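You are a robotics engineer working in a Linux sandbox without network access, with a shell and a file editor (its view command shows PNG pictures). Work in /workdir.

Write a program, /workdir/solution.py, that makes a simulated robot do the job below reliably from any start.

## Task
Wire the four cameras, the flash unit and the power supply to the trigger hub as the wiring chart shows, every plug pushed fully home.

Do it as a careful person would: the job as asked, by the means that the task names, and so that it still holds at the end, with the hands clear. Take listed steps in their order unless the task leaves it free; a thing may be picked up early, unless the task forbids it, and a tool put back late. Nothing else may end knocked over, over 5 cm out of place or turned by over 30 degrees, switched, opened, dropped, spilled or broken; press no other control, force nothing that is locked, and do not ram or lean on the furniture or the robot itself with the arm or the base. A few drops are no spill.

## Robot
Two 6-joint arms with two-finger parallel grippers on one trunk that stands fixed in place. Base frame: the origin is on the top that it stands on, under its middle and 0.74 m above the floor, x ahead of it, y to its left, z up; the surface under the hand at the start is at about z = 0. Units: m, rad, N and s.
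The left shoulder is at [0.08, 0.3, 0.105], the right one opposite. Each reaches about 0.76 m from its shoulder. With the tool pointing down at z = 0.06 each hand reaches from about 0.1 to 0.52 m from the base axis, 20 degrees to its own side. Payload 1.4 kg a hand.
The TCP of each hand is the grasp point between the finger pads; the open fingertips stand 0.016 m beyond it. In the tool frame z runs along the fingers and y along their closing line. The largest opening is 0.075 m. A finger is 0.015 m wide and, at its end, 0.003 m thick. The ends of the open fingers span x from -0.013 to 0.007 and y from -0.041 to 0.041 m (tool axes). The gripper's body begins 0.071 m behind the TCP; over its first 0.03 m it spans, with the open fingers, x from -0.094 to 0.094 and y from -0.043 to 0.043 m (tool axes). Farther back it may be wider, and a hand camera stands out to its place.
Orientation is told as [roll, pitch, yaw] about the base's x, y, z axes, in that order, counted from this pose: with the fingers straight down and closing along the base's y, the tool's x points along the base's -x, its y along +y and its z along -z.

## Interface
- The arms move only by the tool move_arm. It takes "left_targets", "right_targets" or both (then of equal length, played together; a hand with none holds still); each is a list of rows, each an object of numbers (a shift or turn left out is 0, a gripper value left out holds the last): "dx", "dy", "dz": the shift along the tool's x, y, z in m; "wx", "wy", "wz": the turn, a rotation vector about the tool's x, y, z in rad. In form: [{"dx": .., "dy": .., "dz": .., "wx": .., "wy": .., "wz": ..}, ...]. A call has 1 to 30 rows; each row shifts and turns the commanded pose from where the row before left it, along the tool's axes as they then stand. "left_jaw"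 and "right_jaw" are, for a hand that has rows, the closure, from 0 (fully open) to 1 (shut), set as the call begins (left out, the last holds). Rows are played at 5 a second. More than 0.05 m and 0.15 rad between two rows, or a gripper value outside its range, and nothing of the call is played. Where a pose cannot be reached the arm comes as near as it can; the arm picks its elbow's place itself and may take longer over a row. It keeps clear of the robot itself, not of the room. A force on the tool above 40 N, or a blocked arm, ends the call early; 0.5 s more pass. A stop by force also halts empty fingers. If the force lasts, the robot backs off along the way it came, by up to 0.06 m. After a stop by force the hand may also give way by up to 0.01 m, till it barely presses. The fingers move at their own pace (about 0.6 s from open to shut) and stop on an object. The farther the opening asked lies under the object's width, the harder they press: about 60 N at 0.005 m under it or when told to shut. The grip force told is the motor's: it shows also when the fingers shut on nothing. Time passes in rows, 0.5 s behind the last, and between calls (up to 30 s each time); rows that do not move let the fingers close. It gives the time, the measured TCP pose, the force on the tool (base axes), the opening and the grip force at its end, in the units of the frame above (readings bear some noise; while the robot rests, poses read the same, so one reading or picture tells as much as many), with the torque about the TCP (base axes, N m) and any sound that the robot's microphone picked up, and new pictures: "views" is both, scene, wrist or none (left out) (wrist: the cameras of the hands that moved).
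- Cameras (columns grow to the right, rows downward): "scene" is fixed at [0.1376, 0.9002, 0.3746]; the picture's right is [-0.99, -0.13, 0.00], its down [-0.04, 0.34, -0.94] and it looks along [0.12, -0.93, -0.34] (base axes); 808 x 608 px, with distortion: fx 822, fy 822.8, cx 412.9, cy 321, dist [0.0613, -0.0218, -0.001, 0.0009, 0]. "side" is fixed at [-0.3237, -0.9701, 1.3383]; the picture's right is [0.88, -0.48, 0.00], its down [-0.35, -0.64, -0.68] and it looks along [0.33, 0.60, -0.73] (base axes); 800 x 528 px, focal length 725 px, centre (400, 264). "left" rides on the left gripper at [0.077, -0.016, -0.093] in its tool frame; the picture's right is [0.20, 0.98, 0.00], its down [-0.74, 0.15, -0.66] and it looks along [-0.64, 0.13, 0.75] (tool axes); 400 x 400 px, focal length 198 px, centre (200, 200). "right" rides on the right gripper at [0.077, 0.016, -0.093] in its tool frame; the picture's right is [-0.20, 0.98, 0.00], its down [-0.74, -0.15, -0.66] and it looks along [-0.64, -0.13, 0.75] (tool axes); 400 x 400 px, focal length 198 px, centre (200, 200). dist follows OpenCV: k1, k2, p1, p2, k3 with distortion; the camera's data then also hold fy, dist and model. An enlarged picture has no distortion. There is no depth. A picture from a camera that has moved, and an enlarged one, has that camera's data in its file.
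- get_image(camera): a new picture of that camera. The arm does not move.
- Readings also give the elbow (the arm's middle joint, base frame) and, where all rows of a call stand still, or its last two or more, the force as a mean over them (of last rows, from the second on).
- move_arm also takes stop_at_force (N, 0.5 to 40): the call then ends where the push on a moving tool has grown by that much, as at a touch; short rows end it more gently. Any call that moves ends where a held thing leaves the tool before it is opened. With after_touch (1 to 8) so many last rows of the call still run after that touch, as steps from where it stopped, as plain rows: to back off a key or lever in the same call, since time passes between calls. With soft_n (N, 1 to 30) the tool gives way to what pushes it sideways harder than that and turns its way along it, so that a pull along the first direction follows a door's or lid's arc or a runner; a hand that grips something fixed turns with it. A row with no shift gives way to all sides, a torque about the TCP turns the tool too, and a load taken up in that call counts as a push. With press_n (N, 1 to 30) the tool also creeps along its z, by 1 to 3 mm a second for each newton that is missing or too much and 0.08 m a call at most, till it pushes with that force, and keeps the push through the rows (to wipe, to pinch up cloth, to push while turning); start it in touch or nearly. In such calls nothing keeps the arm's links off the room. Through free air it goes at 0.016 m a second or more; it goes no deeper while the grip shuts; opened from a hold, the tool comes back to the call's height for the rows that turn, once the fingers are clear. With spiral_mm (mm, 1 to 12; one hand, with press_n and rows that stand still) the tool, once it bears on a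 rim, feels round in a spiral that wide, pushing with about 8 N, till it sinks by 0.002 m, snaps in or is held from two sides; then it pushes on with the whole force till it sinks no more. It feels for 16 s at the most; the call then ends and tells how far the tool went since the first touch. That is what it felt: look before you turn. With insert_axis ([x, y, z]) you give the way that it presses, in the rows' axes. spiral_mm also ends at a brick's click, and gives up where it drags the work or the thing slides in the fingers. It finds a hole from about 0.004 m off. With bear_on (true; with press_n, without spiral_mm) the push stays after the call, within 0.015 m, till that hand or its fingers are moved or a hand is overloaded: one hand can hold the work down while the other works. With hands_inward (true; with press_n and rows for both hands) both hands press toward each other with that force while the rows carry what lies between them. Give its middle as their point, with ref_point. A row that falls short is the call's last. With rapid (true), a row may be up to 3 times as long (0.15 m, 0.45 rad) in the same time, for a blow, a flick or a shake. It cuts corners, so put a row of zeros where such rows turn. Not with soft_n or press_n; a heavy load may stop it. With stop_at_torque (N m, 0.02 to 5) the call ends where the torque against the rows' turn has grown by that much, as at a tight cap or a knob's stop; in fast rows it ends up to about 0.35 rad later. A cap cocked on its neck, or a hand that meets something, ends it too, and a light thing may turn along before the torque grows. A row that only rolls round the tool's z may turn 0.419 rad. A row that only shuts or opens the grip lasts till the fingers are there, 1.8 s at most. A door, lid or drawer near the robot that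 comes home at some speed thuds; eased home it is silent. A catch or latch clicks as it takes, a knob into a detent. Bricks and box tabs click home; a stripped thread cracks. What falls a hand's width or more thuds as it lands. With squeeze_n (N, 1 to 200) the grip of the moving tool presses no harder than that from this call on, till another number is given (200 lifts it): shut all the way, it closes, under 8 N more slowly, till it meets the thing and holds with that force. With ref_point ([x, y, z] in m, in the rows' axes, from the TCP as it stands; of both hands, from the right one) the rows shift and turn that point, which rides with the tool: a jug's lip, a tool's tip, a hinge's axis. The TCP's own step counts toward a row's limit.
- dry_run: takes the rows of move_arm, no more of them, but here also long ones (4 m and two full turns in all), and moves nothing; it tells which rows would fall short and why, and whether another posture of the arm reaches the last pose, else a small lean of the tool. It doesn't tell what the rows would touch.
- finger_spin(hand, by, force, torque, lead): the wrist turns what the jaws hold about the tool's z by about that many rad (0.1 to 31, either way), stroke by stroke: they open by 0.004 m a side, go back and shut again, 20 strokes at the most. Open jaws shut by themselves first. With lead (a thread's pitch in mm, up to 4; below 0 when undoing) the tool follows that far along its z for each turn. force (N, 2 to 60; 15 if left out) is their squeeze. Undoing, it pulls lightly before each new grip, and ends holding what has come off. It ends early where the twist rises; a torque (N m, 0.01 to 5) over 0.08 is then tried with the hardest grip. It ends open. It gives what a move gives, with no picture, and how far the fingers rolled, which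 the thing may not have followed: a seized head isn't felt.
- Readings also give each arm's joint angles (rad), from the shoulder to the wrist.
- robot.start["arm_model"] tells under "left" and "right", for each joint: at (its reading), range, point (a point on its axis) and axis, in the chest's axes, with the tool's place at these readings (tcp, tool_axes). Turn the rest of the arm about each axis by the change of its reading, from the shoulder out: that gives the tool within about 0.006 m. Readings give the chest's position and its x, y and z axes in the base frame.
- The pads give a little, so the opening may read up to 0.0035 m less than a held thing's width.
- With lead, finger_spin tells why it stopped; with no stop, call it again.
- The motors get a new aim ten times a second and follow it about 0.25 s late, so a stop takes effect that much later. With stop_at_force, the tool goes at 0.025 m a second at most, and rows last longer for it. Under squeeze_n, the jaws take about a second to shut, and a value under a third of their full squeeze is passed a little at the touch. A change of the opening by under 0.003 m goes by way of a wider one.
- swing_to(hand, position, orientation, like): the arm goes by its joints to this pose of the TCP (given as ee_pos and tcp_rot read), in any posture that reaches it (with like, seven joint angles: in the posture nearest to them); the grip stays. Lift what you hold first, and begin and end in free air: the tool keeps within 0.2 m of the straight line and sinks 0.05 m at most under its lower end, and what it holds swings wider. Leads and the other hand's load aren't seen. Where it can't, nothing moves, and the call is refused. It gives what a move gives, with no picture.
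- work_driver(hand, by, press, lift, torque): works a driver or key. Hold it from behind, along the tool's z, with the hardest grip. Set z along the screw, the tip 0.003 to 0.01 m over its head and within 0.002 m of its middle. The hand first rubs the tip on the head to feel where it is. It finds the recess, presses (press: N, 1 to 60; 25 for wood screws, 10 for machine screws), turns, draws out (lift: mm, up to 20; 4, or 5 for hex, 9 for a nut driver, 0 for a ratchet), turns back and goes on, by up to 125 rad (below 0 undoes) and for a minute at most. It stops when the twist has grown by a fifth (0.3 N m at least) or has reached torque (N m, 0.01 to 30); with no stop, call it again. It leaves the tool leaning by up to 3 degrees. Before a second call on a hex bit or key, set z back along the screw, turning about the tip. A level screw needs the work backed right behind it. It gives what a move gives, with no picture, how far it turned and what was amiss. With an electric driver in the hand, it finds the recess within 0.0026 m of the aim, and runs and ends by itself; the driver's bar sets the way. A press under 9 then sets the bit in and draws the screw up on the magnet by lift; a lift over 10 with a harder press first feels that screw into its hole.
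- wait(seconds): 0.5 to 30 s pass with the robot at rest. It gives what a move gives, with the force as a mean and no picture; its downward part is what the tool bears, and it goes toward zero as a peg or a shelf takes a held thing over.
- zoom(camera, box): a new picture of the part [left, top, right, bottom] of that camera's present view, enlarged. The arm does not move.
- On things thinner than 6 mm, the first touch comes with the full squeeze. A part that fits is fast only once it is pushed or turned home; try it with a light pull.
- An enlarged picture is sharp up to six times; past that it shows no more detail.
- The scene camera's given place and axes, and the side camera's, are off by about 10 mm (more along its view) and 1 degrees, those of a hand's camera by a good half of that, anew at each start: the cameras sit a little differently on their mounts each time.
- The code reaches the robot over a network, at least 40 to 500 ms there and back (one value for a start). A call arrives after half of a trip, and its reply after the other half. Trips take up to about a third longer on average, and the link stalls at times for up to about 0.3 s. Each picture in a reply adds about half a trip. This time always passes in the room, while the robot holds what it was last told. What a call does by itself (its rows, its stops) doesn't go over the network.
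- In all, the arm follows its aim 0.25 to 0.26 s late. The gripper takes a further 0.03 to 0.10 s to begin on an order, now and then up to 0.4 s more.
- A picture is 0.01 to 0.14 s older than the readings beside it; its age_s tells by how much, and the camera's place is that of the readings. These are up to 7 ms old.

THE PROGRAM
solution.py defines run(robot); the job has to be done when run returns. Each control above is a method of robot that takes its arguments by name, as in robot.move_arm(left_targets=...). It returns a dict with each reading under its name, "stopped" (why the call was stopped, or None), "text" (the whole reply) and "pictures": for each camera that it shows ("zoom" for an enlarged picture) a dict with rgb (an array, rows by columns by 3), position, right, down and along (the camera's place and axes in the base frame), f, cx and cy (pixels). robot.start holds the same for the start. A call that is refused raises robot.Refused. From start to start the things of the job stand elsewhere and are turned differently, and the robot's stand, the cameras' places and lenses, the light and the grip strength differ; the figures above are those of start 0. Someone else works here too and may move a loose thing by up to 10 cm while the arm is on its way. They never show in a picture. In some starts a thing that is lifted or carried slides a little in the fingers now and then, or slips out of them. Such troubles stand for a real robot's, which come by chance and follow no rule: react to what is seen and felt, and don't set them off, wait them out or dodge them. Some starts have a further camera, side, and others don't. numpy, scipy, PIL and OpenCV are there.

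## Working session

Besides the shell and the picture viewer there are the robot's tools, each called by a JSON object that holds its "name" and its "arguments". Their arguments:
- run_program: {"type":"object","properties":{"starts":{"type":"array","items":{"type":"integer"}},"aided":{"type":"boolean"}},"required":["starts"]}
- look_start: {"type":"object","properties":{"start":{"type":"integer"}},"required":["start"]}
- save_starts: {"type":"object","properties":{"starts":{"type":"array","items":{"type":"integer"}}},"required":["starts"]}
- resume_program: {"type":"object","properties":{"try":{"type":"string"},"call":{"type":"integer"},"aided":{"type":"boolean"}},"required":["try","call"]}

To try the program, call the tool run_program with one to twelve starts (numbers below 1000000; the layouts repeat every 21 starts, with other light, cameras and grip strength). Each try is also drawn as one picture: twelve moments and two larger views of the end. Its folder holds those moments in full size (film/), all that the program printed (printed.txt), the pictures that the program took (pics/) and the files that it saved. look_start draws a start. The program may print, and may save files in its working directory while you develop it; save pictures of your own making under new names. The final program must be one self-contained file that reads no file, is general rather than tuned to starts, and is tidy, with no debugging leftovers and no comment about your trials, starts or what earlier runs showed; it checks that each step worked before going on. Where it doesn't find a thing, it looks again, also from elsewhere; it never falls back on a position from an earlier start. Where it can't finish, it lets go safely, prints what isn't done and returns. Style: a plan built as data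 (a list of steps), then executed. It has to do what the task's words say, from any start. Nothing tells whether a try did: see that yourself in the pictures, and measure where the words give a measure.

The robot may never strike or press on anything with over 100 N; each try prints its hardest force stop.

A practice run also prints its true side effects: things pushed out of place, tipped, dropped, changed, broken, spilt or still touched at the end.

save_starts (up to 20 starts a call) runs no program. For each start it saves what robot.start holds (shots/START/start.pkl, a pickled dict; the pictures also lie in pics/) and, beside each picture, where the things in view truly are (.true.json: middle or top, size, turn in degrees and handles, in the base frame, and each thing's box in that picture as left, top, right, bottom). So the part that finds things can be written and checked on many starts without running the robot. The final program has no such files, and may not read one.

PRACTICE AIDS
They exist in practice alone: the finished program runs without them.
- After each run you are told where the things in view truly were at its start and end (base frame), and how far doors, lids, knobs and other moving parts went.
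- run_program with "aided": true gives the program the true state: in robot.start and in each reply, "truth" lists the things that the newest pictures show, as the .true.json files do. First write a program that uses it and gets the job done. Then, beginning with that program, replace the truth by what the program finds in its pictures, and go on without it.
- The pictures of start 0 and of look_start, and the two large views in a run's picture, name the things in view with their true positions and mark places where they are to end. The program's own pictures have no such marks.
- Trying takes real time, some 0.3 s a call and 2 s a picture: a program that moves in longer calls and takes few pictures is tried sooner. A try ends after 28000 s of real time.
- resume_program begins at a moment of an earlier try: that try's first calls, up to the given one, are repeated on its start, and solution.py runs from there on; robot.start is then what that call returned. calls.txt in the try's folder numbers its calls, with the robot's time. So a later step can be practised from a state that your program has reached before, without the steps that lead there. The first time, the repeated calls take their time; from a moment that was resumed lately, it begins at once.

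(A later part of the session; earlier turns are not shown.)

View /workdir/v/a.png

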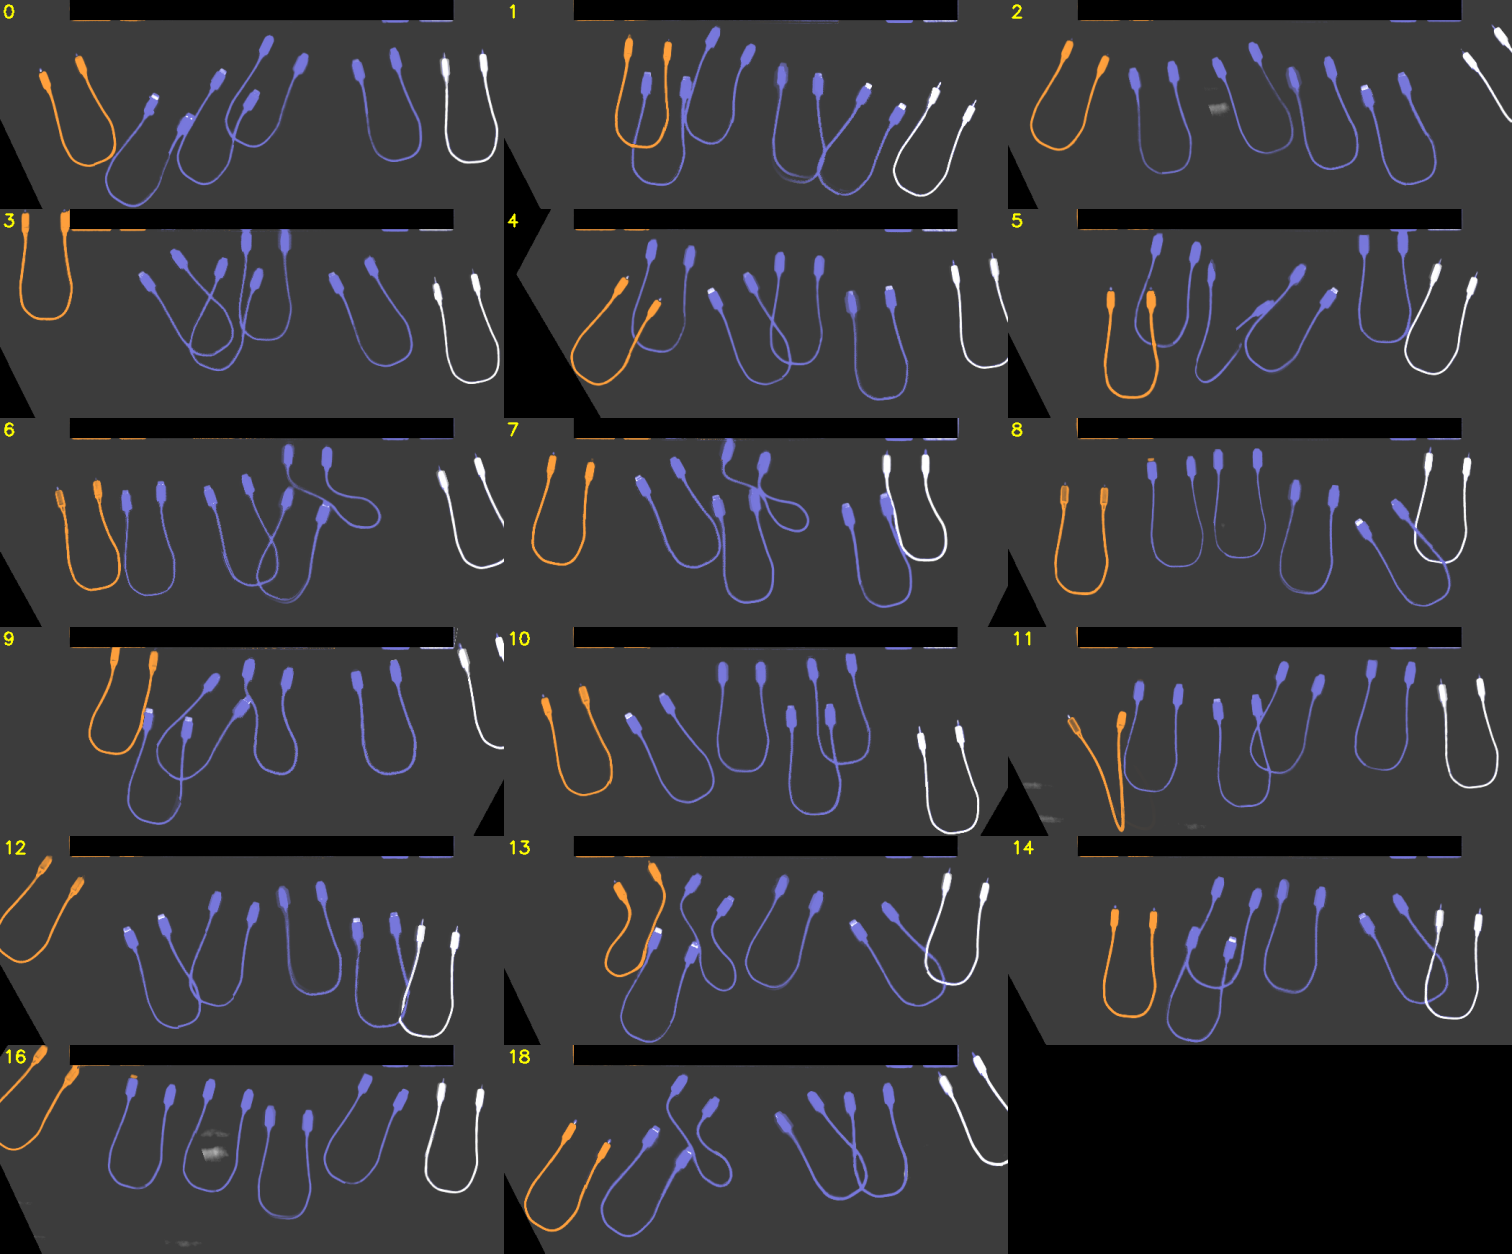

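```bash
cd /workdir && wc -l src/*.py && cat src/g_work.py
```

```text
  216 src/a_geometry.py
  152 src/b_hand.py
  156 src/c_calib.py
  179 src/d_row.py
  153 src/e_table.py
   98 src/f_plug.py
  334 src/g_work.py
  436 src/h_job.py
 1724 total
# ---------------------------------------------------------------- handling a plug

TRAVEL_HEIGHT, CARRY_HEIGHT, AISLE = 0.11, 0.085, -0.05
HOVER = 0.07 * UP  # from a grasp to where the hand looks at the plug
LIFT = 0.012 * UP  # enough to pass over the plugs on the table
FINGER_ROOM = 10 * MM  # by how much the fingers open wider than a plug
LIGHT_PUSH = 4
FLEX = 0.28 * MM  # what the arm yields for each newton of push, unseen by its readings
SEARCH = [(0, 0), (0, 0), (0, -1.5), (0, 1.5), (1.5, 0), (-1.5, 0), (0, 0), (1.6, 1.6), (-1.6, -1.6),
          (-1.6, 1.6), (1.6, -1.6), (0, 3), (0, -3), (3, 0), (-3, 0)]  # mm left and up
FIXTURES = [((0, ROW_ENDS[0], -1), (0.09, ROW_ENDS[1], 0.085)),
            ((-0.002, ROW_ENDS[0], -1), (0.09, FLASH.y + 0.035, 0.13)),
            ((CHART_DEPTH - 0.03, -0.26, -1), (0.3, 0.26, 0.4))]
PLUGGED_SIZES = np.array([(37, 9, 7), (60, 4, 7)]) * MM  # length, half width and half height: plug, stiff end of cable


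@dataclass(frozen=True)
class Grasp:
    """A way to hold a plug. The fingers lean forward, which keeps them off the devices."""
    pitch: float
    back: float  # how far behind the body's front the fingers' near corners take hold
    yaw: float = 0.0

    def tool(self, kind):
        """The tool's frame in the plug's."""
        corner = (-self.back, 0, -kind.height / 2 + 1.2 * MM)
        return tool_pose(corner, (0, self.pitch, self.yaw)) @ frame(-FINGERTIP)


PLUGGING_GRASPS = [Grasp(-0.5, 0.026), Grasp(-0.6, 0.026), Grasp(-0.44, 0.026)]
BODY_GRASPS = [Grasp(-0.5, 0.026), Grasp(-0.25, 0.022), Grasp(0, 0.02), Grasp(0, 0.008, np.pi),
               Grasp(-0.4, 0.003, np.pi)]
CABLE_GRASPS = [Grasp(pitch, back, yaw) for yaw in (0, 0.4, -0.4, 0.8, -0.8)
                for back in (0.05, 0.063, 0.076) for pitch in (-0.5, 0)]


def clearance(tool, opening, filled):
    """How far the gripper stays from the devices, the plugs that are in and the start of their cables."""
    fingers = np.linspace(*finger_sections(opening)[:, :, 1::2], 9)
    fingers = np.linspace(fingers[:, :, 0], fingers[:, :, 1], 5)
    fingers = np.linspace(fingers[:, :, :-1], fingers[:, :, 1:], 7).reshape(-1, 3)
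    body = list(itertools.product(np.linspace(-0.094, 0.094, 9), np.linspace(-0.043, 0.043, 5), [-0.071]))
    points = apply(tool, np.r_[fingers, body])
    boxes = FIXTURES + [(socket.place - size, socket.place + size * (0, 1, 1))
                        for socket in filled for size in PLUGGED_SIZES]
    return min(np.maximum(low - points, points - high).max(axis=1).min() for low, high in boxes)


def room_to_take(kind, pose, filled, grasp=PLUGGING_GRASPS[0]):
    return clearance(pose @ grasp.tool(kind), kind.width + FINGER_ROOM, filled)


def gap(points, others):
    """How near two sets of points come to each other, seen from above."""
    return np.linalg.norm(points[:, None, :2] - others[:, :2], axis=2).min(initial=1)


def side_step(tool, width, cables, filled, goal):
    """How far beside a grasp the shut fingers best come down to miss hanging cables, or None if none is near."""
    spine = apply(tool, np.linspace((-0.03, FINGERTIP[1], -0.011), (0.006, FINGERTIP[1], -0.03), 9))
    if gap(spine, cables) > 0.032:
        return None
    onward = unit(goal[:3, 3] - tool[:3, 3])
    return max(np.outer(np.linspace(-0.018, 0.018, 13), tool[:3, 1]),
               key=lambda shift: (min(gap(spine + shift, cables), 0.018) - 0.2 * np.linalg.norm(shift)
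                                  + 0.1 * shift @ onward + 3 * min(clearance(shifted(tool, shift), width, filled), 0)))


def above(pose, height):
    return shifted(pose, max(height - pose[2, 3], 0) * UP)


def path(start, goal, height):
    """Poses that lead up, along in front of the devices, and down to the goal."""
    ends = above(start, height), above(goal, height)
    aisle = [shifted(end, min(AISLE - end[0, 3], 0) * AHEAD) for end in ends]
    return [ends[0], *aisle, ends[1], goal]


@dataclass
class Seat:
    """How a plug and the hand stood when the plug had been pushed home."""
    worker: object
    tool: np.ndarray
    plug: np.ndarray
    fit: float = 0.0

    def matches(self, pose, fit):
        """Whether a plug that is seen at this pose is still home."""
        tilt = turn_vector(inverse(self.plug) @ pose)[1]
        return (pose[0, 3] > max(self.plug[0, 3] - 1.1 * MM, -1.3 * MM)
                and max(abs(heading(pose)), abs(tilt)) < 0.044 and fit > max(0.7 * self.fit, 0.45))


class Worker:
    """A hand that takes plugs from the table and pushes them home."""

    def __init__(self, hand):
        self.hand = hand
        self.kind = None
        self.held = None  # the held plug's frame in the tool's
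        self.depth = 0.0  # the x at which this hand has felt the devices' faces

    def look(self, pose, half=42):
        """An enlarged picture of a plug's surroundings."""
        return mask_fingers(self.hand.close_up(apply(pose, -BODY / 2 * AHEAD), half), self.hand.opening)

    def hover(self, kind, tool):
        """Go, ready to close on a plug, to above this pose."""
        self.kind = kind
        self.hand.settle(*path(self.hand.pose, shifted(tool, HOVER), TRAVEL_HEIGHT), opening=kind.width + FINGER_ROOM)

    # ------------------------------------------------------------ taking

    def find(self, plug, grasp):
        """Look from close above for a loose plug. Gives its pose, or None."""
        self.hover(plug.kind, level(plug.pose) @ grasp.tool(plug.kind))
        return find_plug(self.look(plug.pose, 45), plug)

    def part_cables(self, pose, tool, aside):
        """Bring the shut fingers down beside the plug and over it, so that opening them pushes cables away."""
        top = apply(pose, plug_parts(self.kind)[0])[:, 2].max()
        over = shifted(tool, (top + 0.003 - apply(tool, FINGERTIP)[2]) * UP)
        self.hand.grip(0)
        self.hand.glide(shifted(tool, HOVER + aside), shifted(over, aside), over, step=0.01)
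        say('   parted', aside * 1000, (self.hand.pose[:3, 3] - over[:3, 3]) * 1000, self.hand.force)  #DBG
        self.hand.grip(self.kind.width + FINGER_ROOM)

    def take(self, pose, grasp, aside):
        """Close the fingers on the plug below the hand and lift it, by way of a side step if there is one."""
        hand, tool = self.hand, grasp.tool(self.kind)

        def resting(pose):
            """The level pose that is as high as the plug where the fingers hold it."""
            rise = np.clip(-0.02 * pose[2, 0], self.kind.height / 2 - 0.0015 - pose[2, 3], 0.005)
            return shifted(level(pose), rise * UP)

        if aside is not None:
            self.part_cables(pose, resting(pose) @ tool, aside)
        beyond = np.zeros(3)
        for _ in range(3):
            goal = resting(pose) @ tool
            hand.glide(shifted(goal, beyond), step=0.02)
            beyond = np.clip(beyond + 0.8 * (goal - hand.pose)[:3, 3], -0.005, 0.005)
            view = self.look(pose)
            seen, fit = fit_plug([view], self.kind, pose, (0.002, 0.002, 0.0015, 0.1, 0.04, 0.06))
            pose = seen if fit > 0.3 else pose
            off = (inverse(resting(pose)) @ hand.pose @ inverse(tool))[:3, 3]
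            say('   down', off * 1000, 'z', round(pose[2, 3] * 1000, 1), round(fit, 2), hand.force, beyond * 1000); keep('down', view, self.kind, seen)  #DBG
            if np.linalg.norm(off * (1, 0.6, 1)) < 0.0025:
                break
        self.held = inverse(tool) @ frame(-off * (1, 0, 1))
        hand.grip(0)
        say('   closed', round(hand.opening * 1000, 1), hand.force)  #DBG
        if hand.opening > self.kind.width + 0.5 * MM:
            self.take_higher()
        if not 0.8 * MM < hand.opening < self.kind.width + 0.5 * MM:
            raise Trouble("the fingers did not get hold of the plug alone")
        way_out = [shifted(resting(pose) @ inverse(self.held), LIFT)]
        if aside is not None:
            way_out.append(shifted(way_out[0], aside + min(AISLE - self.tip[0], 0) * AHEAD))
        hand.move(*way_out, step=0.01)

    def take_higher(self):
        """Close the fingers again, over a cable that lies beside the plug."""
        hand = self.hand
        plug = hand.pose @ self.held
        hand.grip(hand.opening + 0.006)
        hand.glide(shifted(hand.pose, 0.005 * UP))
        self.held = inverse(hand.pose) @ plug
        hand.grip(0)
        say('   closed higher', round(hand.opening * 1000, 1), hand.force)  #DBG

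    def holds(self, width):
        return abs(self.hand.opening - width + 1.2 * MM) < 1.3 * MM

    def measure_held(self, view=None):
        """Find out how the plug sits in the fingers."""
        if not self.holds(self.kind.width):
            raise Trouble("the fingers do not hold the plug by its sides")
        view = view or self.look(self.hand.pose @ self.held)
        slides = [(0, 0, 0), (0.005, 0, 0), (-0.005, 0, 0), (0, 0.004, -0.2), (0, -0.004, 0.2)]
        fits = [fit_plug([view], self.kind, view.tool @ self.held @ nudge([x, 0, z, 0, tilt, 0]),
                         (0.002, 0.0004, 0.002, 0.015, 0.05, 0.01)) for x, z, tilt in slides]
        pose, fit = max(fits, key=lambda option: option[1] + 0.1 * (option is fits[0]))
        say('   held', show(inverse(view.tool @ self.held) @ pose), [round(f[1], 2) for f in fits]); keep('held', view, self.kind, pose)  #DBG
        self.held = inverse(view.tool) @ pose

    def carry(self, pose):
        """Bring the held plug to a pose."""
        self.hand.move(*path(self.hand.pose, pose @ inverse(self.held), CARRY_HEIGHT), step=0.025)

    def lay_down(self, pose):
        """Bring the lifted plug to a pose on the table near by."""
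        goal = shifted(pose, 0.002 * UP) @ inverse(self.held)
        self.hand.move(shifted(goal, LIFT), goal, step=0.012)

    def put_back(self, lifted):
        """Take the plug, if it is still held, back down to where the hand had just lifted it."""
        if self.hand.opening > 0.8 * MM:
            way = path(self.hand.pose, lifted, CARRY_HEIGHT) if self.hand.pose[2, 3] > 0.035 else []
            self.hand.move(*way, shifted(lifted, -0.8 * LIFT), step=0.025)

    def lay_flat(self, first_side, filled):
        """Tip a lifted plug that stood on its narrow side so far that it falls flat when it is let go."""
        plug = self.hand.pose @ self.held
        for side in (first_side, -first_side):
            goals = [shifted(plug, height * UP) @ frame(rotation=turn(roll * side * AHEAD)) @ inverse(self.held)
                     for height, roll in ((0.013, 0), (0.013, 0.8), (0, 0.8))]
            if clearance(goals[-1], 0.03, filled) > 0.002 and self.hand.can_reach(goals):
                self.hand.move(*goals, step=0.012)
                return True
        return False

    def let_go(self):
        """Open the fingers a little and draw them back."""
        hand, self.held = self.hand, None
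        hand.grip(min(hand.opening + FINGER_ROOM, 0.035))
        hand.move(shifted(hand.pose, -0.03 * hand.pose[:3, 2]), step=0.02)

    # ------------------------------------------------------------ plugging in

    def tool_at(self, tip):
        """The tool's pose at which the held plug points straight at the row with its tip there."""
        return frame(tip - self.kind.tip * AHEAD) @ inverse(self.held)

    @property
    def tip(self):
        return apply(self.hand.pose @ self.held, self.kind.tip * AHEAD)

    def check_hold(self, socket, view=None):
        self.measure_held(view)
        if clearance(frame(socket.place) @ inverse(self.held), self.hand.opening, ()) < 0.0005:
            raise Trouble("the plug sits too deep in the fingers")

    def sight(self, socket):
        """Look at a socket over the held plug. Gives the eye's place and the ray, 1 long in x."""
        hand, place = self.hand, socket.place + self.depth * AHEAD
        eye = (inverse(self.held) @ hand.chain.mount)[:3, 3] - self.kind.tip * AHEAD
        over = np.array([-0.010 - self.kind.tip, 0, 0.015]) - eye
        hand.settle(self.tool_at(place - eye - over * (0.012 - eye[0]) / over[0]), step=0.02, laden=True)
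        view = self.look(hand.pose @ self.held @ frame(0.01 * AHEAD), 36)
        self.check_hold(socket, view)
        pitch = 0.1 * MM
        steps = np.arange(-140, 141) * pitch
        points = grid(socket.place, np.outer(steps, UP), np.outer(steps, LEFT))
        likeness, shown = socket_likeness(view, points, socket.kind, pitch)
        best = peak(likeness * np.exp(-np.sum((points - socket.place) ** 2, axis=2) / 0.009 ** 2))
        say('   socket', (points[best] - socket.place) * 1000, round(float(likeness[best]), 2), round(float(shown[best]), 2)); keep('socket', view, socket, points[best])  #DBG
        ray = (points[best] if likeness[best] > 0.3 else socket.place) - view.eye
        return view.eye, ray / ray[0]

    def line_up(self, tip):
        for _ in range(3):
            self.hand.settle(self.tool_at(tip), step=0.005, laden=True)
            say('   line up', (self.tip - tip) * 1000)  #DBG
            if np.linalg.norm((self.tip - tip)[1:]) < 1.0 * MM:
                break

    def press(self, aim, force):
        """Give the plug a short push, from an aim at which it just touches. Tells how deep its tip then is."""
        newton = self.hand.lean(AHEAD, apply(self.held, self.kind.tip * AHEAD))
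        rise = np.linspace(LIGHT_PUSH, force, int((force - LIGHT_PUSH) / 3) + 2)
        self.hand.play([aim + push * newton for push in (*rise, *rise[::-1])])
        say('     F', force, self.tip * 1000, self.hand.force, self.hand.snapped)  #DBG
        return self.tip[0] - LIGHT_PUSH * FLEX

    def push(self, place):
        """Push the plug at this place of the face. Tells whether it snapped home."""
        hand, point = self.hand, apply(self.held, self.kind.tip * AHEAD)
        self.line_up(place - 0.005 * AHEAD)
        newton = hand.lean(AHEAD, point)
        way = hand.plan([self.tool_at(place + 0.0015 * AHEAD)], step=0.0013)
        hand.snapped = False
        hand.play(hand.shiver(way + [way[-1] + push * newton for push in np.linspace(0.5, 2.5, 5)], point))
        say('   touch', (self.tip - place) * 1000, hand.force, hand.snapped)  #DBG
        touched = self.press(way[-1], LIGHT_PUSH + 1)
        if self.press(way[-1], 13) < touched + 1.2 * MM and not hand.snapped:
            self.depth = touched
        else:
            for force in (18, 22, 26, 30, 34):
                if not hand.snapped:
                    self.press(way[-1], force)
        if hand.snapped:
            return True
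        for pull in (0, 4, 8, 14, 20):
            hand.ramp(way[0] - pull * newton)
            if self.tip[0] < self.depth - 0.001:
                break
        return False

    def plug_in(self, socket):
        """Carry the held plug to its socket and push it home."""
        self.check_hold(socket)
        self.carry(frame(socket.place - (self.kind.tip + 0.03) * AHEAD))
        self.check_hold(socket)
        for number, (left, up) in enumerate(SEARCH):
            if number % 3 == 0:
                eye, ray = self.sight(socket)
            say('  try', number, left, up, 'depth', round(self.depth * 1000, 1))  #DBG
            if self.push(eye + ray * (self.depth - eye[0]) + (0, left * MM, up * MM)):
                self.hand.ramp(self.hand.angles)
                say('  HOME', socket.name, 'after', number + 1)  #DBG
                return Seat(self, self.hand.pose, self.hand.pose @ self.held)
        raise Trouble(f"the plug did not go into {socket.name}")

    # ------------------------------------------------------------ checking

    def see_seat(self, kind, seat):
        """The pose of a plug in its socket, and how well that fits."""
        self.hover(kind, seat.tool)
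        view, loose = self.look(seat.plug, 30), 0.0003 if seat.fit else 0.002
        pose, fit = fit_plug([view], kind, seat.plug, (0.002, 0.002, loose, 0.03, 0.05, 0.06))
        say('   seat', seat.plug[:3, 3] * 1000, show(inverse(seat.plug) @ pose), round(seat.fit, 2), round(fit, 2)); keep('seat', view, kind, pose)  #DBG
        return pose, fit

    def press_again(self, seat, out):
        """Push home a plug below the hand that has come out by so much. Tells whether it was still there."""
        hand = self.hand
        hand.settle(shifted(seat.tool, -out * AHEAD), step=0.02)
        self.held, hand.snapped = inverse(seat.tool) @ seat.plug, False
        hand.grip(0)
        if not self.holds(self.kind.width):
            return False
        aim = hand.angles_at(seat.tool)
        for force in (12, 19):
            self.press(aim, force)
        hand.ramp(hand.angles)
        say('   PRESSED again', (hand.pose[:3, 3] - seat.tool[:3, 3]) * 1000, hand.snapped)  #DBG
        if hand.pose[0, 3] < seat.tool[0, 3] - 0.002:
            raise Trouble("the plug did not go home again")
        return True
```

```bash
cd /workdir && cat src/h_job.py
```

```text
# ---------------------------------------------------------------- the job

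# Poses of the left hand in the base frame; the right hand's are their mirror images.
ROW_LOOKS = [((0.33, 0.34, 0.13), (0, -0.25, -0.35)), ((0.31, 0.26, 0.09), (0, -0.45, 0.25)),
             ((0.30, 0.20, 0.20), (0, -0.40, -0.45)), ((0.33, 0.14, 0.09), (0.2, -0.45, 0)),
             ((0.30, 0.06, 0.13), (-0.2, -0.3, 0.5)), ((0.32, 0.0, 0.09), (0, -0.45, -0.5))]
TABLE_LOOKS = [((0.28, 0.03, 0.13), (0, 0, -1.4)), ((0.28, 0.15, 0.15), (0, 0, -1.4)),
               ((0.28, 0.28, 0.15), (0, 0, -1.4)), ((0.28, 0.41, 0.15), (0, 0, -1.3))]
PARKED = ((0.30, 0.38, 0.15), (0, 0, -0.3))
OTHER_LOOKS = [(0, 0, 0), (0.04, 0.04, -0.01), (-0.02, -0.04, -0.02), (0.03, 0.09, 0)]  # shifts for looking again
FINGER_BOX = (100, 80, 300, 280)
TABLE_AREA = ((-0.34, -0.62), (0.09, 0.62))


def station(hand, look, shift=0):
    """The true pose of a hand that is sent to a look."""
    position, angles = look
    mirror = np.array([1, hand.side, 1])
    pose = tool_pose((np.array(position) + shift) * mirror, np.array(angles) * mirror * hand.side)
    return hand.chain.true_pose(hand.chain.solve(pose, hand.chain.home))


class Wire:
    """A connection that the chart asks for. Seen from above, its cable will hang as half an ellipse."""

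    def __init__(self, name, *sockets):
        self.name, self.kind = name, sockets[0].kind
        self.sockets = sorted(sockets, key=lambda socket: -socket.y)
        self.middle = np.array([-BODY - RELIEF, (sockets[0].y + sockets[1].y) / 2])
        half = abs(sockets[0].y - sockets[1].y) / 2
        self.axes = np.array([np.sqrt(2 * (CABLE_LENGTH / np.pi) ** 2 - half ** 2), half])
        turns = np.linspace(0, np.pi, 70)
        self.loop = self.middle + self.axes * np.c_[-np.sin(turns), np.cos(turns)]

    def course(self, filled):
        """Points above which the lead hangs when these sockets are filled."""
        ends = [socket.y for socket in self.sockets if socket in filled]
        straight = np.arange(0, BODY + RELIEF if len(ends) == 2 else 0.11, 0.005)
        points = np.array([(-x, y) for y in ends for x in straight]).reshape(-1, 2)
        return np.r_[points, self.loop] if len(ends) == 2 else points

    def blocks(self, plug):
        """Whether this wire's plugs leave the fingers no room to take a loose one."""
        return room_to_take(plug.kind, plug.pose, self.sockets) < min(0.003, room_to_take(plug.kind, plug.pose, ()))

    def hindrance(self, plug):
        """How much harder this wire makes it to take a loose plug."""
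        inside = np.linalg.norm((plug.middle[:2] - self.middle) / self.axes) < 1
        return 3 * self.blocks(plug) + covered(plug.pose, self.course(self.sockets)) + 0.15 * inside


def covered(pose, cables):
    """From 1 for a plug right under cables to 0 for one well away from them."""
    return np.exp(-(gap(apply(pose, np.outer(np.linspace(-0.045, 0.005, 8), AHEAD)), cables) / 0.022) ** 2)


def pairings(items):
    """Every way to split an even number of items into pairs."""
    if not items:
        yield []
    for k in range(1, len(items)):
        for rest in pairings(items[1:k] + items[k + 1:]):
            yield [(items[0], items[k]), *rest]


def pair_up(table, plugs):
    """Sort plugs of one kind into leads, each from left to right, by their cables and by how they lie."""
    costs = np.array([table.follow(plug, plugs) for plug in plugs])
    costs = np.minimum((costs + costs.T) / 2, 25)
    for i, j in np.ndindex(costs.shape):
        beside = inverse(plugs[i].pose) @ plugs[j].pose
        costs[i, j] += min(np.hypot(beside[0, 3], abs(beside[1, 3]) - 0.068) / 0.004, 8)
    say('  pairing', sorted(round(float(sum(costs[pair] for pair in pairs)), 1) for pairs in pairings(list(range(len(plugs)))))[:3])  #DBG
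    best = min(pairings(list(range(len(plugs)))), key=lambda pairs: sum(costs[pair] for pair in pairs))
    return [sorted([plugs[i] for i in pair], key=lambda plug: -plug.middle[1]) for pair in best]


def find_leads(table):
    """The two plugs of each lead on the table."""
    leads = []
    for kind in KINDS:
        count = sum(socket.kind is kind for socket in SOCKETS)
        plugs = table.plugs(kind)[:count]
        if len(plugs) < count:
            raise Trouble(f"a {kind.name} plug is not to be seen")
        leads += pair_up(table, plugs)
    return leads


def best_order(wires, leads):
    """The wires with a lead for each, so ordered that few loose plugs get covered by cables."""
    covers = np.array([[sum(map(wire.hindrance, lead)) for lead in leads] for wire in wires])
    drag = np.array([[((wire.middle[1] - (lead[0].middle[1] + lead[1].middle[1]) / 2) / 0.1) ** 2
                      if lead[0].kind is wire.kind else np.inf for lead in leads] for wire in wires])
    numbers = np.arange(len(wires))
    orders = np.array(list(itertools.permutations(numbers)))
    earlier, later = np.triu_indices(len(wires), 1)
    options = []
    for choice in orders[np.isfinite(drag[numbers, orders].sum(axis=1))]:
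        costs = covers[orders[:, earlier], choice[orders[:, later]]].sum(axis=1)
        options.append((costs.min() + drag[numbers, choice].sum(), orders[costs.argmin()], choice))
    _, order, choice = min(options, key=lambda option: option[0])
    say('order', round(_, 2), [(wires[i].name.split()[1], round(leads[choice[i]][0].middle[1] * 1000)) for i in order])  #DBG
    return {wires[i]: leads[choice[i]] for i in order}


def apart(pose, other):
    """How far a plug's middle moves from one pose to the other, with something added for its turn."""
    middles = apply(pose, -BODY / 2 * AHEAD), apply(other, -BODY / 2 * AHEAD)
    return np.linalg.norm(middles[0] - middles[1]) + 0.02 * abs(wrap(heading(pose) - heading(other)))


def mismatch(plug, found):
    """How unlikely it is that something found on the table is this plug."""
    moved = apart(plug.pose, found.pose)
    return (min(moved / 0.005, 2.5) + (moved / 0.07) ** 2) * (1 if plug.seen else 0.3) + 20 * max(0.75 - found.score, 0)


class Job:
    """The steps of the job. Each tells whether it is done or has to be run again."""

    def __init__(self, robot):
        self.hands = [Hand(robot, name) for name in ("left", "right")]
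        self.workers = [Worker(hand) for hand in self.hands]
        self.gripper = {}  # for each hand, a full view in which its open gripper is marked
        self.wires = []
        self.loose = {}  # the plug on the table for each socket that is empty
        self.filled = {}  # the seat of the plug in each other socket
        self.table, self.table_changed = None, False
        self.doubted = []  # where a closer look showed no plug

    def cables(self, filled):
        return np.concatenate([wire.course(filled) for wire in self.wires])

    # ------------------------------------------------------------ looking

    def park(self, hand):
        if hand.route([above(hand.pose, TRAVEL_HEIGHT), station(hand, PARKED)]) is None:
            hand.ramp(hand.last_high)
        hand.move(above(hand.pose, TRAVEL_HEIGHT))
        hand.move(station(hand, PARKED), opening=FULL_OPENING)

    def survey(self, attempt):
        """Calibrate the hands, find the sockets and read the chart."""
        views, close, tips, table = [], [], {}, []
        for hand in self.hands:
            full, zoomed = [], []
            hand.chain.world = np.eye(4)
            hand.move(station(hand, ((0.33, 0.3, 0.14), (0, 0, 0))), opening=FULL_OPENING)
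            for look in ROW_LOOKS + TABLE_LOOKS:
                hand.settle(station(hand, look, OTHER_LOOKS[attempt]))
                full.append(hand.view())
                zoomed.append(hand.view(FINGER_BOX))
            self.park(hand)
            full[0].free = (~ndimage.binary_dilation(gripper_silhouette(full), iterations=3)).astype(np.float32)
            self.gripper[hand] = full[0]
            tips[hand.chain] = fingertip_rays(zoomed)
            close += zoomed[:len(ROW_LOOKS)]
            table += full[len(ROW_LOOKS):]
            views += [mask_gripper(view, full[0]) for view in full + zoomed[:len(ROW_LOOKS)]]
        keep('survey', views, list(tips.values()))  #DBG
        find_row(Calibration(views, tips), close)
        for view in self.gripper.values():
            mask_fingers(view, FULL_OPENING)
        sockets = camera_sockets(views)
        wires = [Wire("the power supply", SUPPLY, HUB_POWER), Wire("the flash unit", FLASH, HUB_FLASH)]
        wires += [Wire(f"the {colour} camera", sockets[colour], port)
                  for colour, port in zip(chart_order(views), HUB_PORTS)]
        self.table = TableMap(table, *TABLE_AREA)
        leads = best_order(wires, find_leads(self.table))
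        self.wires = list(leads)
        self.loose = {socket: plug for wire, lead in leads.items() for socket, plug in zip(wire.sockets, lead)}
        keep('table', table, self.table, list(self.loose.values())); say('leads', [(round(s.y * 1000), *np.round(p.middle[:2] * 1000).astype(int).tolist(), round(np.degrees(heading(p.pose))), round(p.score, 2)) for s, p in self.loose.items()])  #DBG
        return True

    def scan(self, attempt):
        """Look the table over again, unless nothing has changed since the last time."""
        if not self.table_changed:
            return
        views = []
        for hand in self.hands:
            for look in reversed(TABLE_LOOKS):
                goal = station(hand, look, OTHER_LOOKS[attempt // 2 % len(OTHER_LOOKS)])
                hand.move(above(hand.pose, TRAVEL_HEIGHT), goal, opening=FULL_OPENING)
                views.append(mask_gripper(hand.view(), self.gripper[hand]))
            self.park(hand)
        self.track(views)

    def track(self, views):
        """Find the loose plugs again, and tell which is which by where each lay before."""
        self.table, self.table_changed = TableMap(views, *TABLE_AREA), False
        for kind in KINDS:
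            known = [plug for plug in self.loose.values() if plug.kind is kind]
            hints = [(plug, 1.15) for plug in known] + [(plug, 0.65) for plug in self.doubted if plug.kind is kind]
            found = self.table.plugs(kind, hints=hints)[:len(known) + 3] if known else []
            costs = [[mismatch(plug, other) for other in found] + [8 if plug.seen else 12] * len(known) for plug in known]
            for i, j in zip(*linear_sum_assignment(np.reshape(costs, (len(known), len(found) + len(known))))):
                if j < len(found):
                    known[i].pose, known[i].score, known[i].seen = found[j].pose, found[j].score, True
                if j >= len(found) or costs[i][j] > 3: say('   match', kind.name, known[i].middle * 1000, j < len(found), round(costs[i][j], 1))  #DBG
        keep('table', views, self.table, list(self.loose.values())); say('leads', [(round(s.y * 1000), *np.round(p.middle[:2] * 1000).astype(int).tolist(), round(np.degrees(heading(p.pose))), round(p.score, 2)) for s, p in self.loose.items()])  #DBG

    # ------------------------------------------------------------ choosing

    def next_sockets(self, wire):
        """The sockets with which a wire can go on, the better one first.

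        A plug that is carried past its partner would turn the lead over.
        """
        empty = [socket for socket in wire.sockets if socket in self.loose]
        if len(empty) == 1:
            return empty
        outward, cost = {}, {}
        for side, socket, other in zip((1, -1), empty, empty[::-1]):
            plug, partner = self.loose[socket], self.loose[other]
            awkward = ((room_to_take(plug.kind, plug.pose, self.filled) < 0.002)
                       + 0.5 * (room_to_take(partner.kind, partner.pose, [socket]) < 0.004))
            outward[socket] = side * (socket.y - plug.middle[1])
            cost[socket] = abs(outward[socket] - 0.06) + max(-outward[socket], 0) + 0.2 * awkward
        return [socket for socket in sorted(empty, key=cost.get) if outward[socket] >= min(-0.02, max(outward.values()))]

    def can_bring(self, worker, grasp, plug, goal, room=0.002, ask=True):
        """Whether a hand can take a plug in this way and bring it to a goal."""
        start, end = level(plug.pose) @ grasp.tool(plug.kind), goal @ grasp.tool(plug.kind)
        if (room_to_take(plug.kind, level(plug.pose), self.filled, grasp) < room
                or clearance(end, plug.kind.width, ()) < 0.0044):
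            return False
        onward = path(start, end, CARRY_HEIGHT) if end[2, 3] > 0.035 else [shifted(end, LIFT), end]
        goals = path(worker.hand.pose, start, TRAVEL_HEIGHT) + onward
        return worker.hand.can_reach(goals) if ask else worker.hand.route(goals, 0.1) is not None

    def way(self, plug, goal, grasps, ask=True):
        """The first hand and grasp with which a plug can be brought to a goal, or None."""
        middle = apply(inverse(self.hands[0].chain.world), (plug.middle + goal[:3, 3]) / 2)
        workers = sorted(self.workers, key=lambda worker: -worker.hand.side * middle[1])
        return next(((worker, grasp) for grasp in grasps for worker in workers
                     if self.can_bring(worker, grasp, plug, goal, ask=ask)), None)

    def rest(self, socket, middle):
        """How far beside its lead's other end a socket's plug lies there, and which way its cable will turn it."""
        plug = self.loose[socket]
        partner = next(other for wire in self.wires if socket in wire.sockets for other in wire.sockets if other != socket)
        side = np.sign(socket.y - partner.y)
        if partner in self.loose:
            return (side * (middle - self.loose[partner].middle)[1],
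                    heading(plug.pose) + 5 * (middle - plug.middle) @ level(plug.pose)[:3, 1])
        beside = side * (middle[1] - partner.y)
        return beside, side * np.clip(4.9 * beside - 9.6 * middle[0] - 0.8, -0.3, 1.6)

    def better_spots(self, socket):
        """Poses near that of a socket's plug from which it will be easy to take in its turn, the best first."""
        plug, spots = self.loose[socket], []
        earlier = itertools.takewhile(lambda wire: socket not in wire.sockets, self.wires)
        filled_then = {*self.filled, *(other for wire in earlier for other in wire.sockets)}
        cables, cables_then = self.cables(self.filled), self.cables(filled_then)
        others = np.reshape([other.middle for other in self.loose.values() if other is not plug], (-1, 3))
        clutter = ndimage.uniform_filter(sum(self.table.lying.values()), 25)
        for x, y in itertools.product(np.arange(-0.22, -0.055, 0.0125), np.arange(-0.1, 0.11, 0.0125)):
            middle = np.array([x, np.clip(plug.middle[1], -0.35, 0.35) + y, plug.kind.height / 2])
            shift = middle - plug.middle
            beside, angle = self.rest(socket, middle)
            pose, sprung = plug_pose(middle, np.clip(angle, -0.8, 0.8)), plug_pose(middle - 0.3 * shift, angle)
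            trail = plug.middle + np.outer(np.linspace(0.3, 1, 12), shift)
            crossing = max(min(gap(plug.middle[None], cables), 0.015) - gap(trail, cables), 0)
            cost = (np.linalg.norm(shift) / 0.05 + 0.5 * abs(angle) + crossing / 0.003 + covered(sprung, cables_then)
                    + max(0.06 - beside, 0, beside - 0.24) / 0.02 + 3 * self.table.at(clutter, middle[None])[0]
                    + 4 * np.exp(-(gap(trail, others) / 0.035) ** 2))
            if np.linalg.norm(shift) > 0.025:
                spots.append((cost, pose, sprung))
        doubtful = []
        for _, pose, sprung in sorted(spots, key=lambda spot: spot[0]):
            if all(room_to_take(plug.kind, end, filled_then) > 0.006 for end in (pose, sprung)):
                if self.way(Plug(plug.kind, sprung), frame(socket.place), PLUGGING_GRASPS[:2], ask=False):
                    yield pose
                else:
                    doubtful.append(pose)
        yield from doubtful

    # ------------------------------------------------------------ doing

    def take(self, worker, grasp, plug, goal):
        """Take a loose plug, if a closer look shows it as it seemed to lie."""
        expected, self.table_changed = plug.pose, True
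        pose = worker.find(plug, grasp)
        if pose is None or min(self.loose.values(), key=lambda other: apart(other.pose, pose)) is not plug:
            self.doubted = self.doubted[-2:] + [Plug(plug.kind, expected)]
            plug.seen = False
            raise Trouble("the plug is no longer where it was seen")
        plug.pose = pose
        if apart(pose, expected) > 0.02 or not self.can_bring(worker, grasp, plug, goal, room=0.001):
            self.table_changed = False
            raise Trouble("the plug lies otherwise than it seemed")
        plug.seen, self.doubted = False, []
        tool = level(pose) @ grasp.tool(plug.kind)
        worker.take(pose, grasp, side_step(tool, plug.kind.width, self.cables(self.filled), self.filled, goal))

    def rearrange(self, socket, grasps):
        """Move a socket's plug to where it is easier to take."""
        plug = self.loose[socket]
        for goal in itertools.islice(self.better_spots(socket), 0, 24, 4):
            way = self.way(plug, goal, grasps)
            if way:
                worker, grasp = way
                say('RELAY', plug.kind.name, plug.middle * 1000, round(np.degrees(heading(plug.pose))), '->', apply(goal, -BODY / 2 * AHEAD) * 1000, round(np.degrees(heading(goal))), worker.hand.name, grasp.pitch, grasp.back, round(grasp.yaw, 1), socket.name)  #DBG
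                self.take(worker, grasp, plug, goal)
                worker.lay_down(goal)
                plug.pose = goal
                return
        self.table_changed = True
        raise Trouble("no hand can take the plug as it lies")

    def make_room(self, attempt, wire):
        """Move aside the other leads' plugs that this wire's would block."""
        self.scan(attempt)
        blocked = [socket for socket, plug in self.loose.items() if socket not in wire.sockets and wire.blocks(plug)]
        if blocked:
            self.rearrange(blocked[attempt % len(blocked)], BODY_GRASPS + CABLE_GRASPS)
        return not blocked

    def connect(self, attempt, wire, count):
        """Plug in an end of a wire, after which so many of its two are in."""
        if sum(socket in self.filled for socket in wire.sockets) >= count:
            return True
        self.scan(attempt)
        sockets = self.next_sockets(wire)
        socket = sockets[attempt // 4 % len(sockets)]
        plug, goal = self.loose[socket], frame(socket.place)
        way = self.way(plug, goal, PLUGGING_GRASPS)
        if attempt % 4 == 3 or way is None:
            self.rearrange(socket, CABLE_GRASPS + BODY_GRASPS if attempt % 8 == 3 else BODY_GRASPS + CABLE_GRASPS)
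            return False
        worker, grasp = way
        say('PLACE', plug.kind.name, plug.middle * 1000, round(np.degrees(heading(plug.pose))), '->', socket.name, worker.hand.name, grasp.pitch, round(gap(plug.middle[None], self.cables(self.filled)) * 1000))  #DBG
        self.take(worker, grasp, plug, goal)
        if plug.kind is DATA and worker.holds(DATA.height) and worker.lay_flat((-1) ** attempt, self.filled):
            say('TROUBLE laid flat')  #DBG
            return False
        lifted = worker.hand.pose
        try:
            seat = worker.plug_in(socket)
        except Trouble:
            worker.put_back(lifted)
            raise
        self.filled[socket] = seat
        del self.loose[socket]
        worker.let_go()
        seat.plug, seat.fit = worker.see_seat(socket.kind, seat)
        return True

    def make_sure(self, socket):
        """Look at a plug that is in, and push it home again if a tug at its cable has shifted it."""
        seat = self.filled[socket]
        pose, fit = seat.worker.see_seat(socket.kind, seat)
        if seat.matches(pose, fit):
            return
        if not seat.worker.press_again(seat, np.clip(seat.plug[0, 3] - pose[0, 3], 0, 0.005)):
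            del self.filled[socket]
            self.loose[socket] = Plug(socket.kind, frame((-0.02, socket.y, 0)), seen=False)
            self.table_changed = True
            raise Trouble(f"the plug has come out of {socket.name}")
        seat.worker.let_go()
        seat.fit = 0
        seat.plug, seat.fit = seat.worker.see_seat(socket.kind, seat)

    def inspect(self, attempt):
        """Make sure of every plug, after putting back any that has come out."""
        if not all(self.connect(attempt, wire, count) for wire in self.wires for count in (1, 2)):
            return False
        for worker in self.workers:
            for socket in sorted(self.filled, key=lambda socket: socket.y * worker.hand.side):
                if self.filled[socket].worker is worker:
                    self.make_sure(socket)
            self.park(worker.hand)
        return True

    def clear_hands(self):
        """Let go of what is held and take both hands out of the way."""
        for worker in self.workers:
            hand = worker.hand
            for _ in range(3):
                try:
                    if worker.held is not None:
                        worker.let_go()
                    if np.linalg.norm(difference(station(hand, PARKED), hand.pose)[:3]) > 0.03:
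                        self.park(hand)
                    break
                except Trouble as trouble:
                    print(trouble)
                    say('TROUBLE clearing', trouble)  #DBG


@dataclass
class Step:
    text: str
    action: object
    arguments: tuple = ()
    attempts: int = 16
    needed: bool = True


def attempt_step(job, step):
    """Run a step till it is done. Tells whether it was."""
    for attempt in range(step.attempts):
        try:
            if step.action(attempt, *step.arguments):
                return True
        except Trouble as trouble:
            print(f"{step.text}: {trouble}")
            say('TROUBLE', trouble)  #DBG
        finally:
            job.clear_hands()
    return False


def execute(job, plan):
    """Do the steps in turn. Tells whether all that are needed have been done."""
    for number, step in enumerate(plan):
        if not attempt_step(job, step) and step.needed:
            print("Not done:", "; ".join(left.text for left in plan[number:] if left.needed))
            say('NOT DONE', len(job.filled))  #DBG
            return False
    return True


def run(robot):
    job = Job(robot)
    if not execute(job, [Step("find the sockets, the chart and the leads, to wire the hub", job.survey, attempts=3)]):
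        return
    plan = []
    for wire in job.wires:
        plan += [Step(f"make room for the lead of {wire.name}", job.make_room, (wire,), attempts=5, needed=False),
                 Step(f"plug in one end of the lead of {wire.name}", job.connect, (wire, 1)),
                 Step(f"plug in the other end of the lead of {wire.name}", job.connect, (wire, 2))]
    plan.append(Step("make sure that every plug is still home", job.inspect))
    if execute(job, plan):
        print("All six leads are plugged in.")
```

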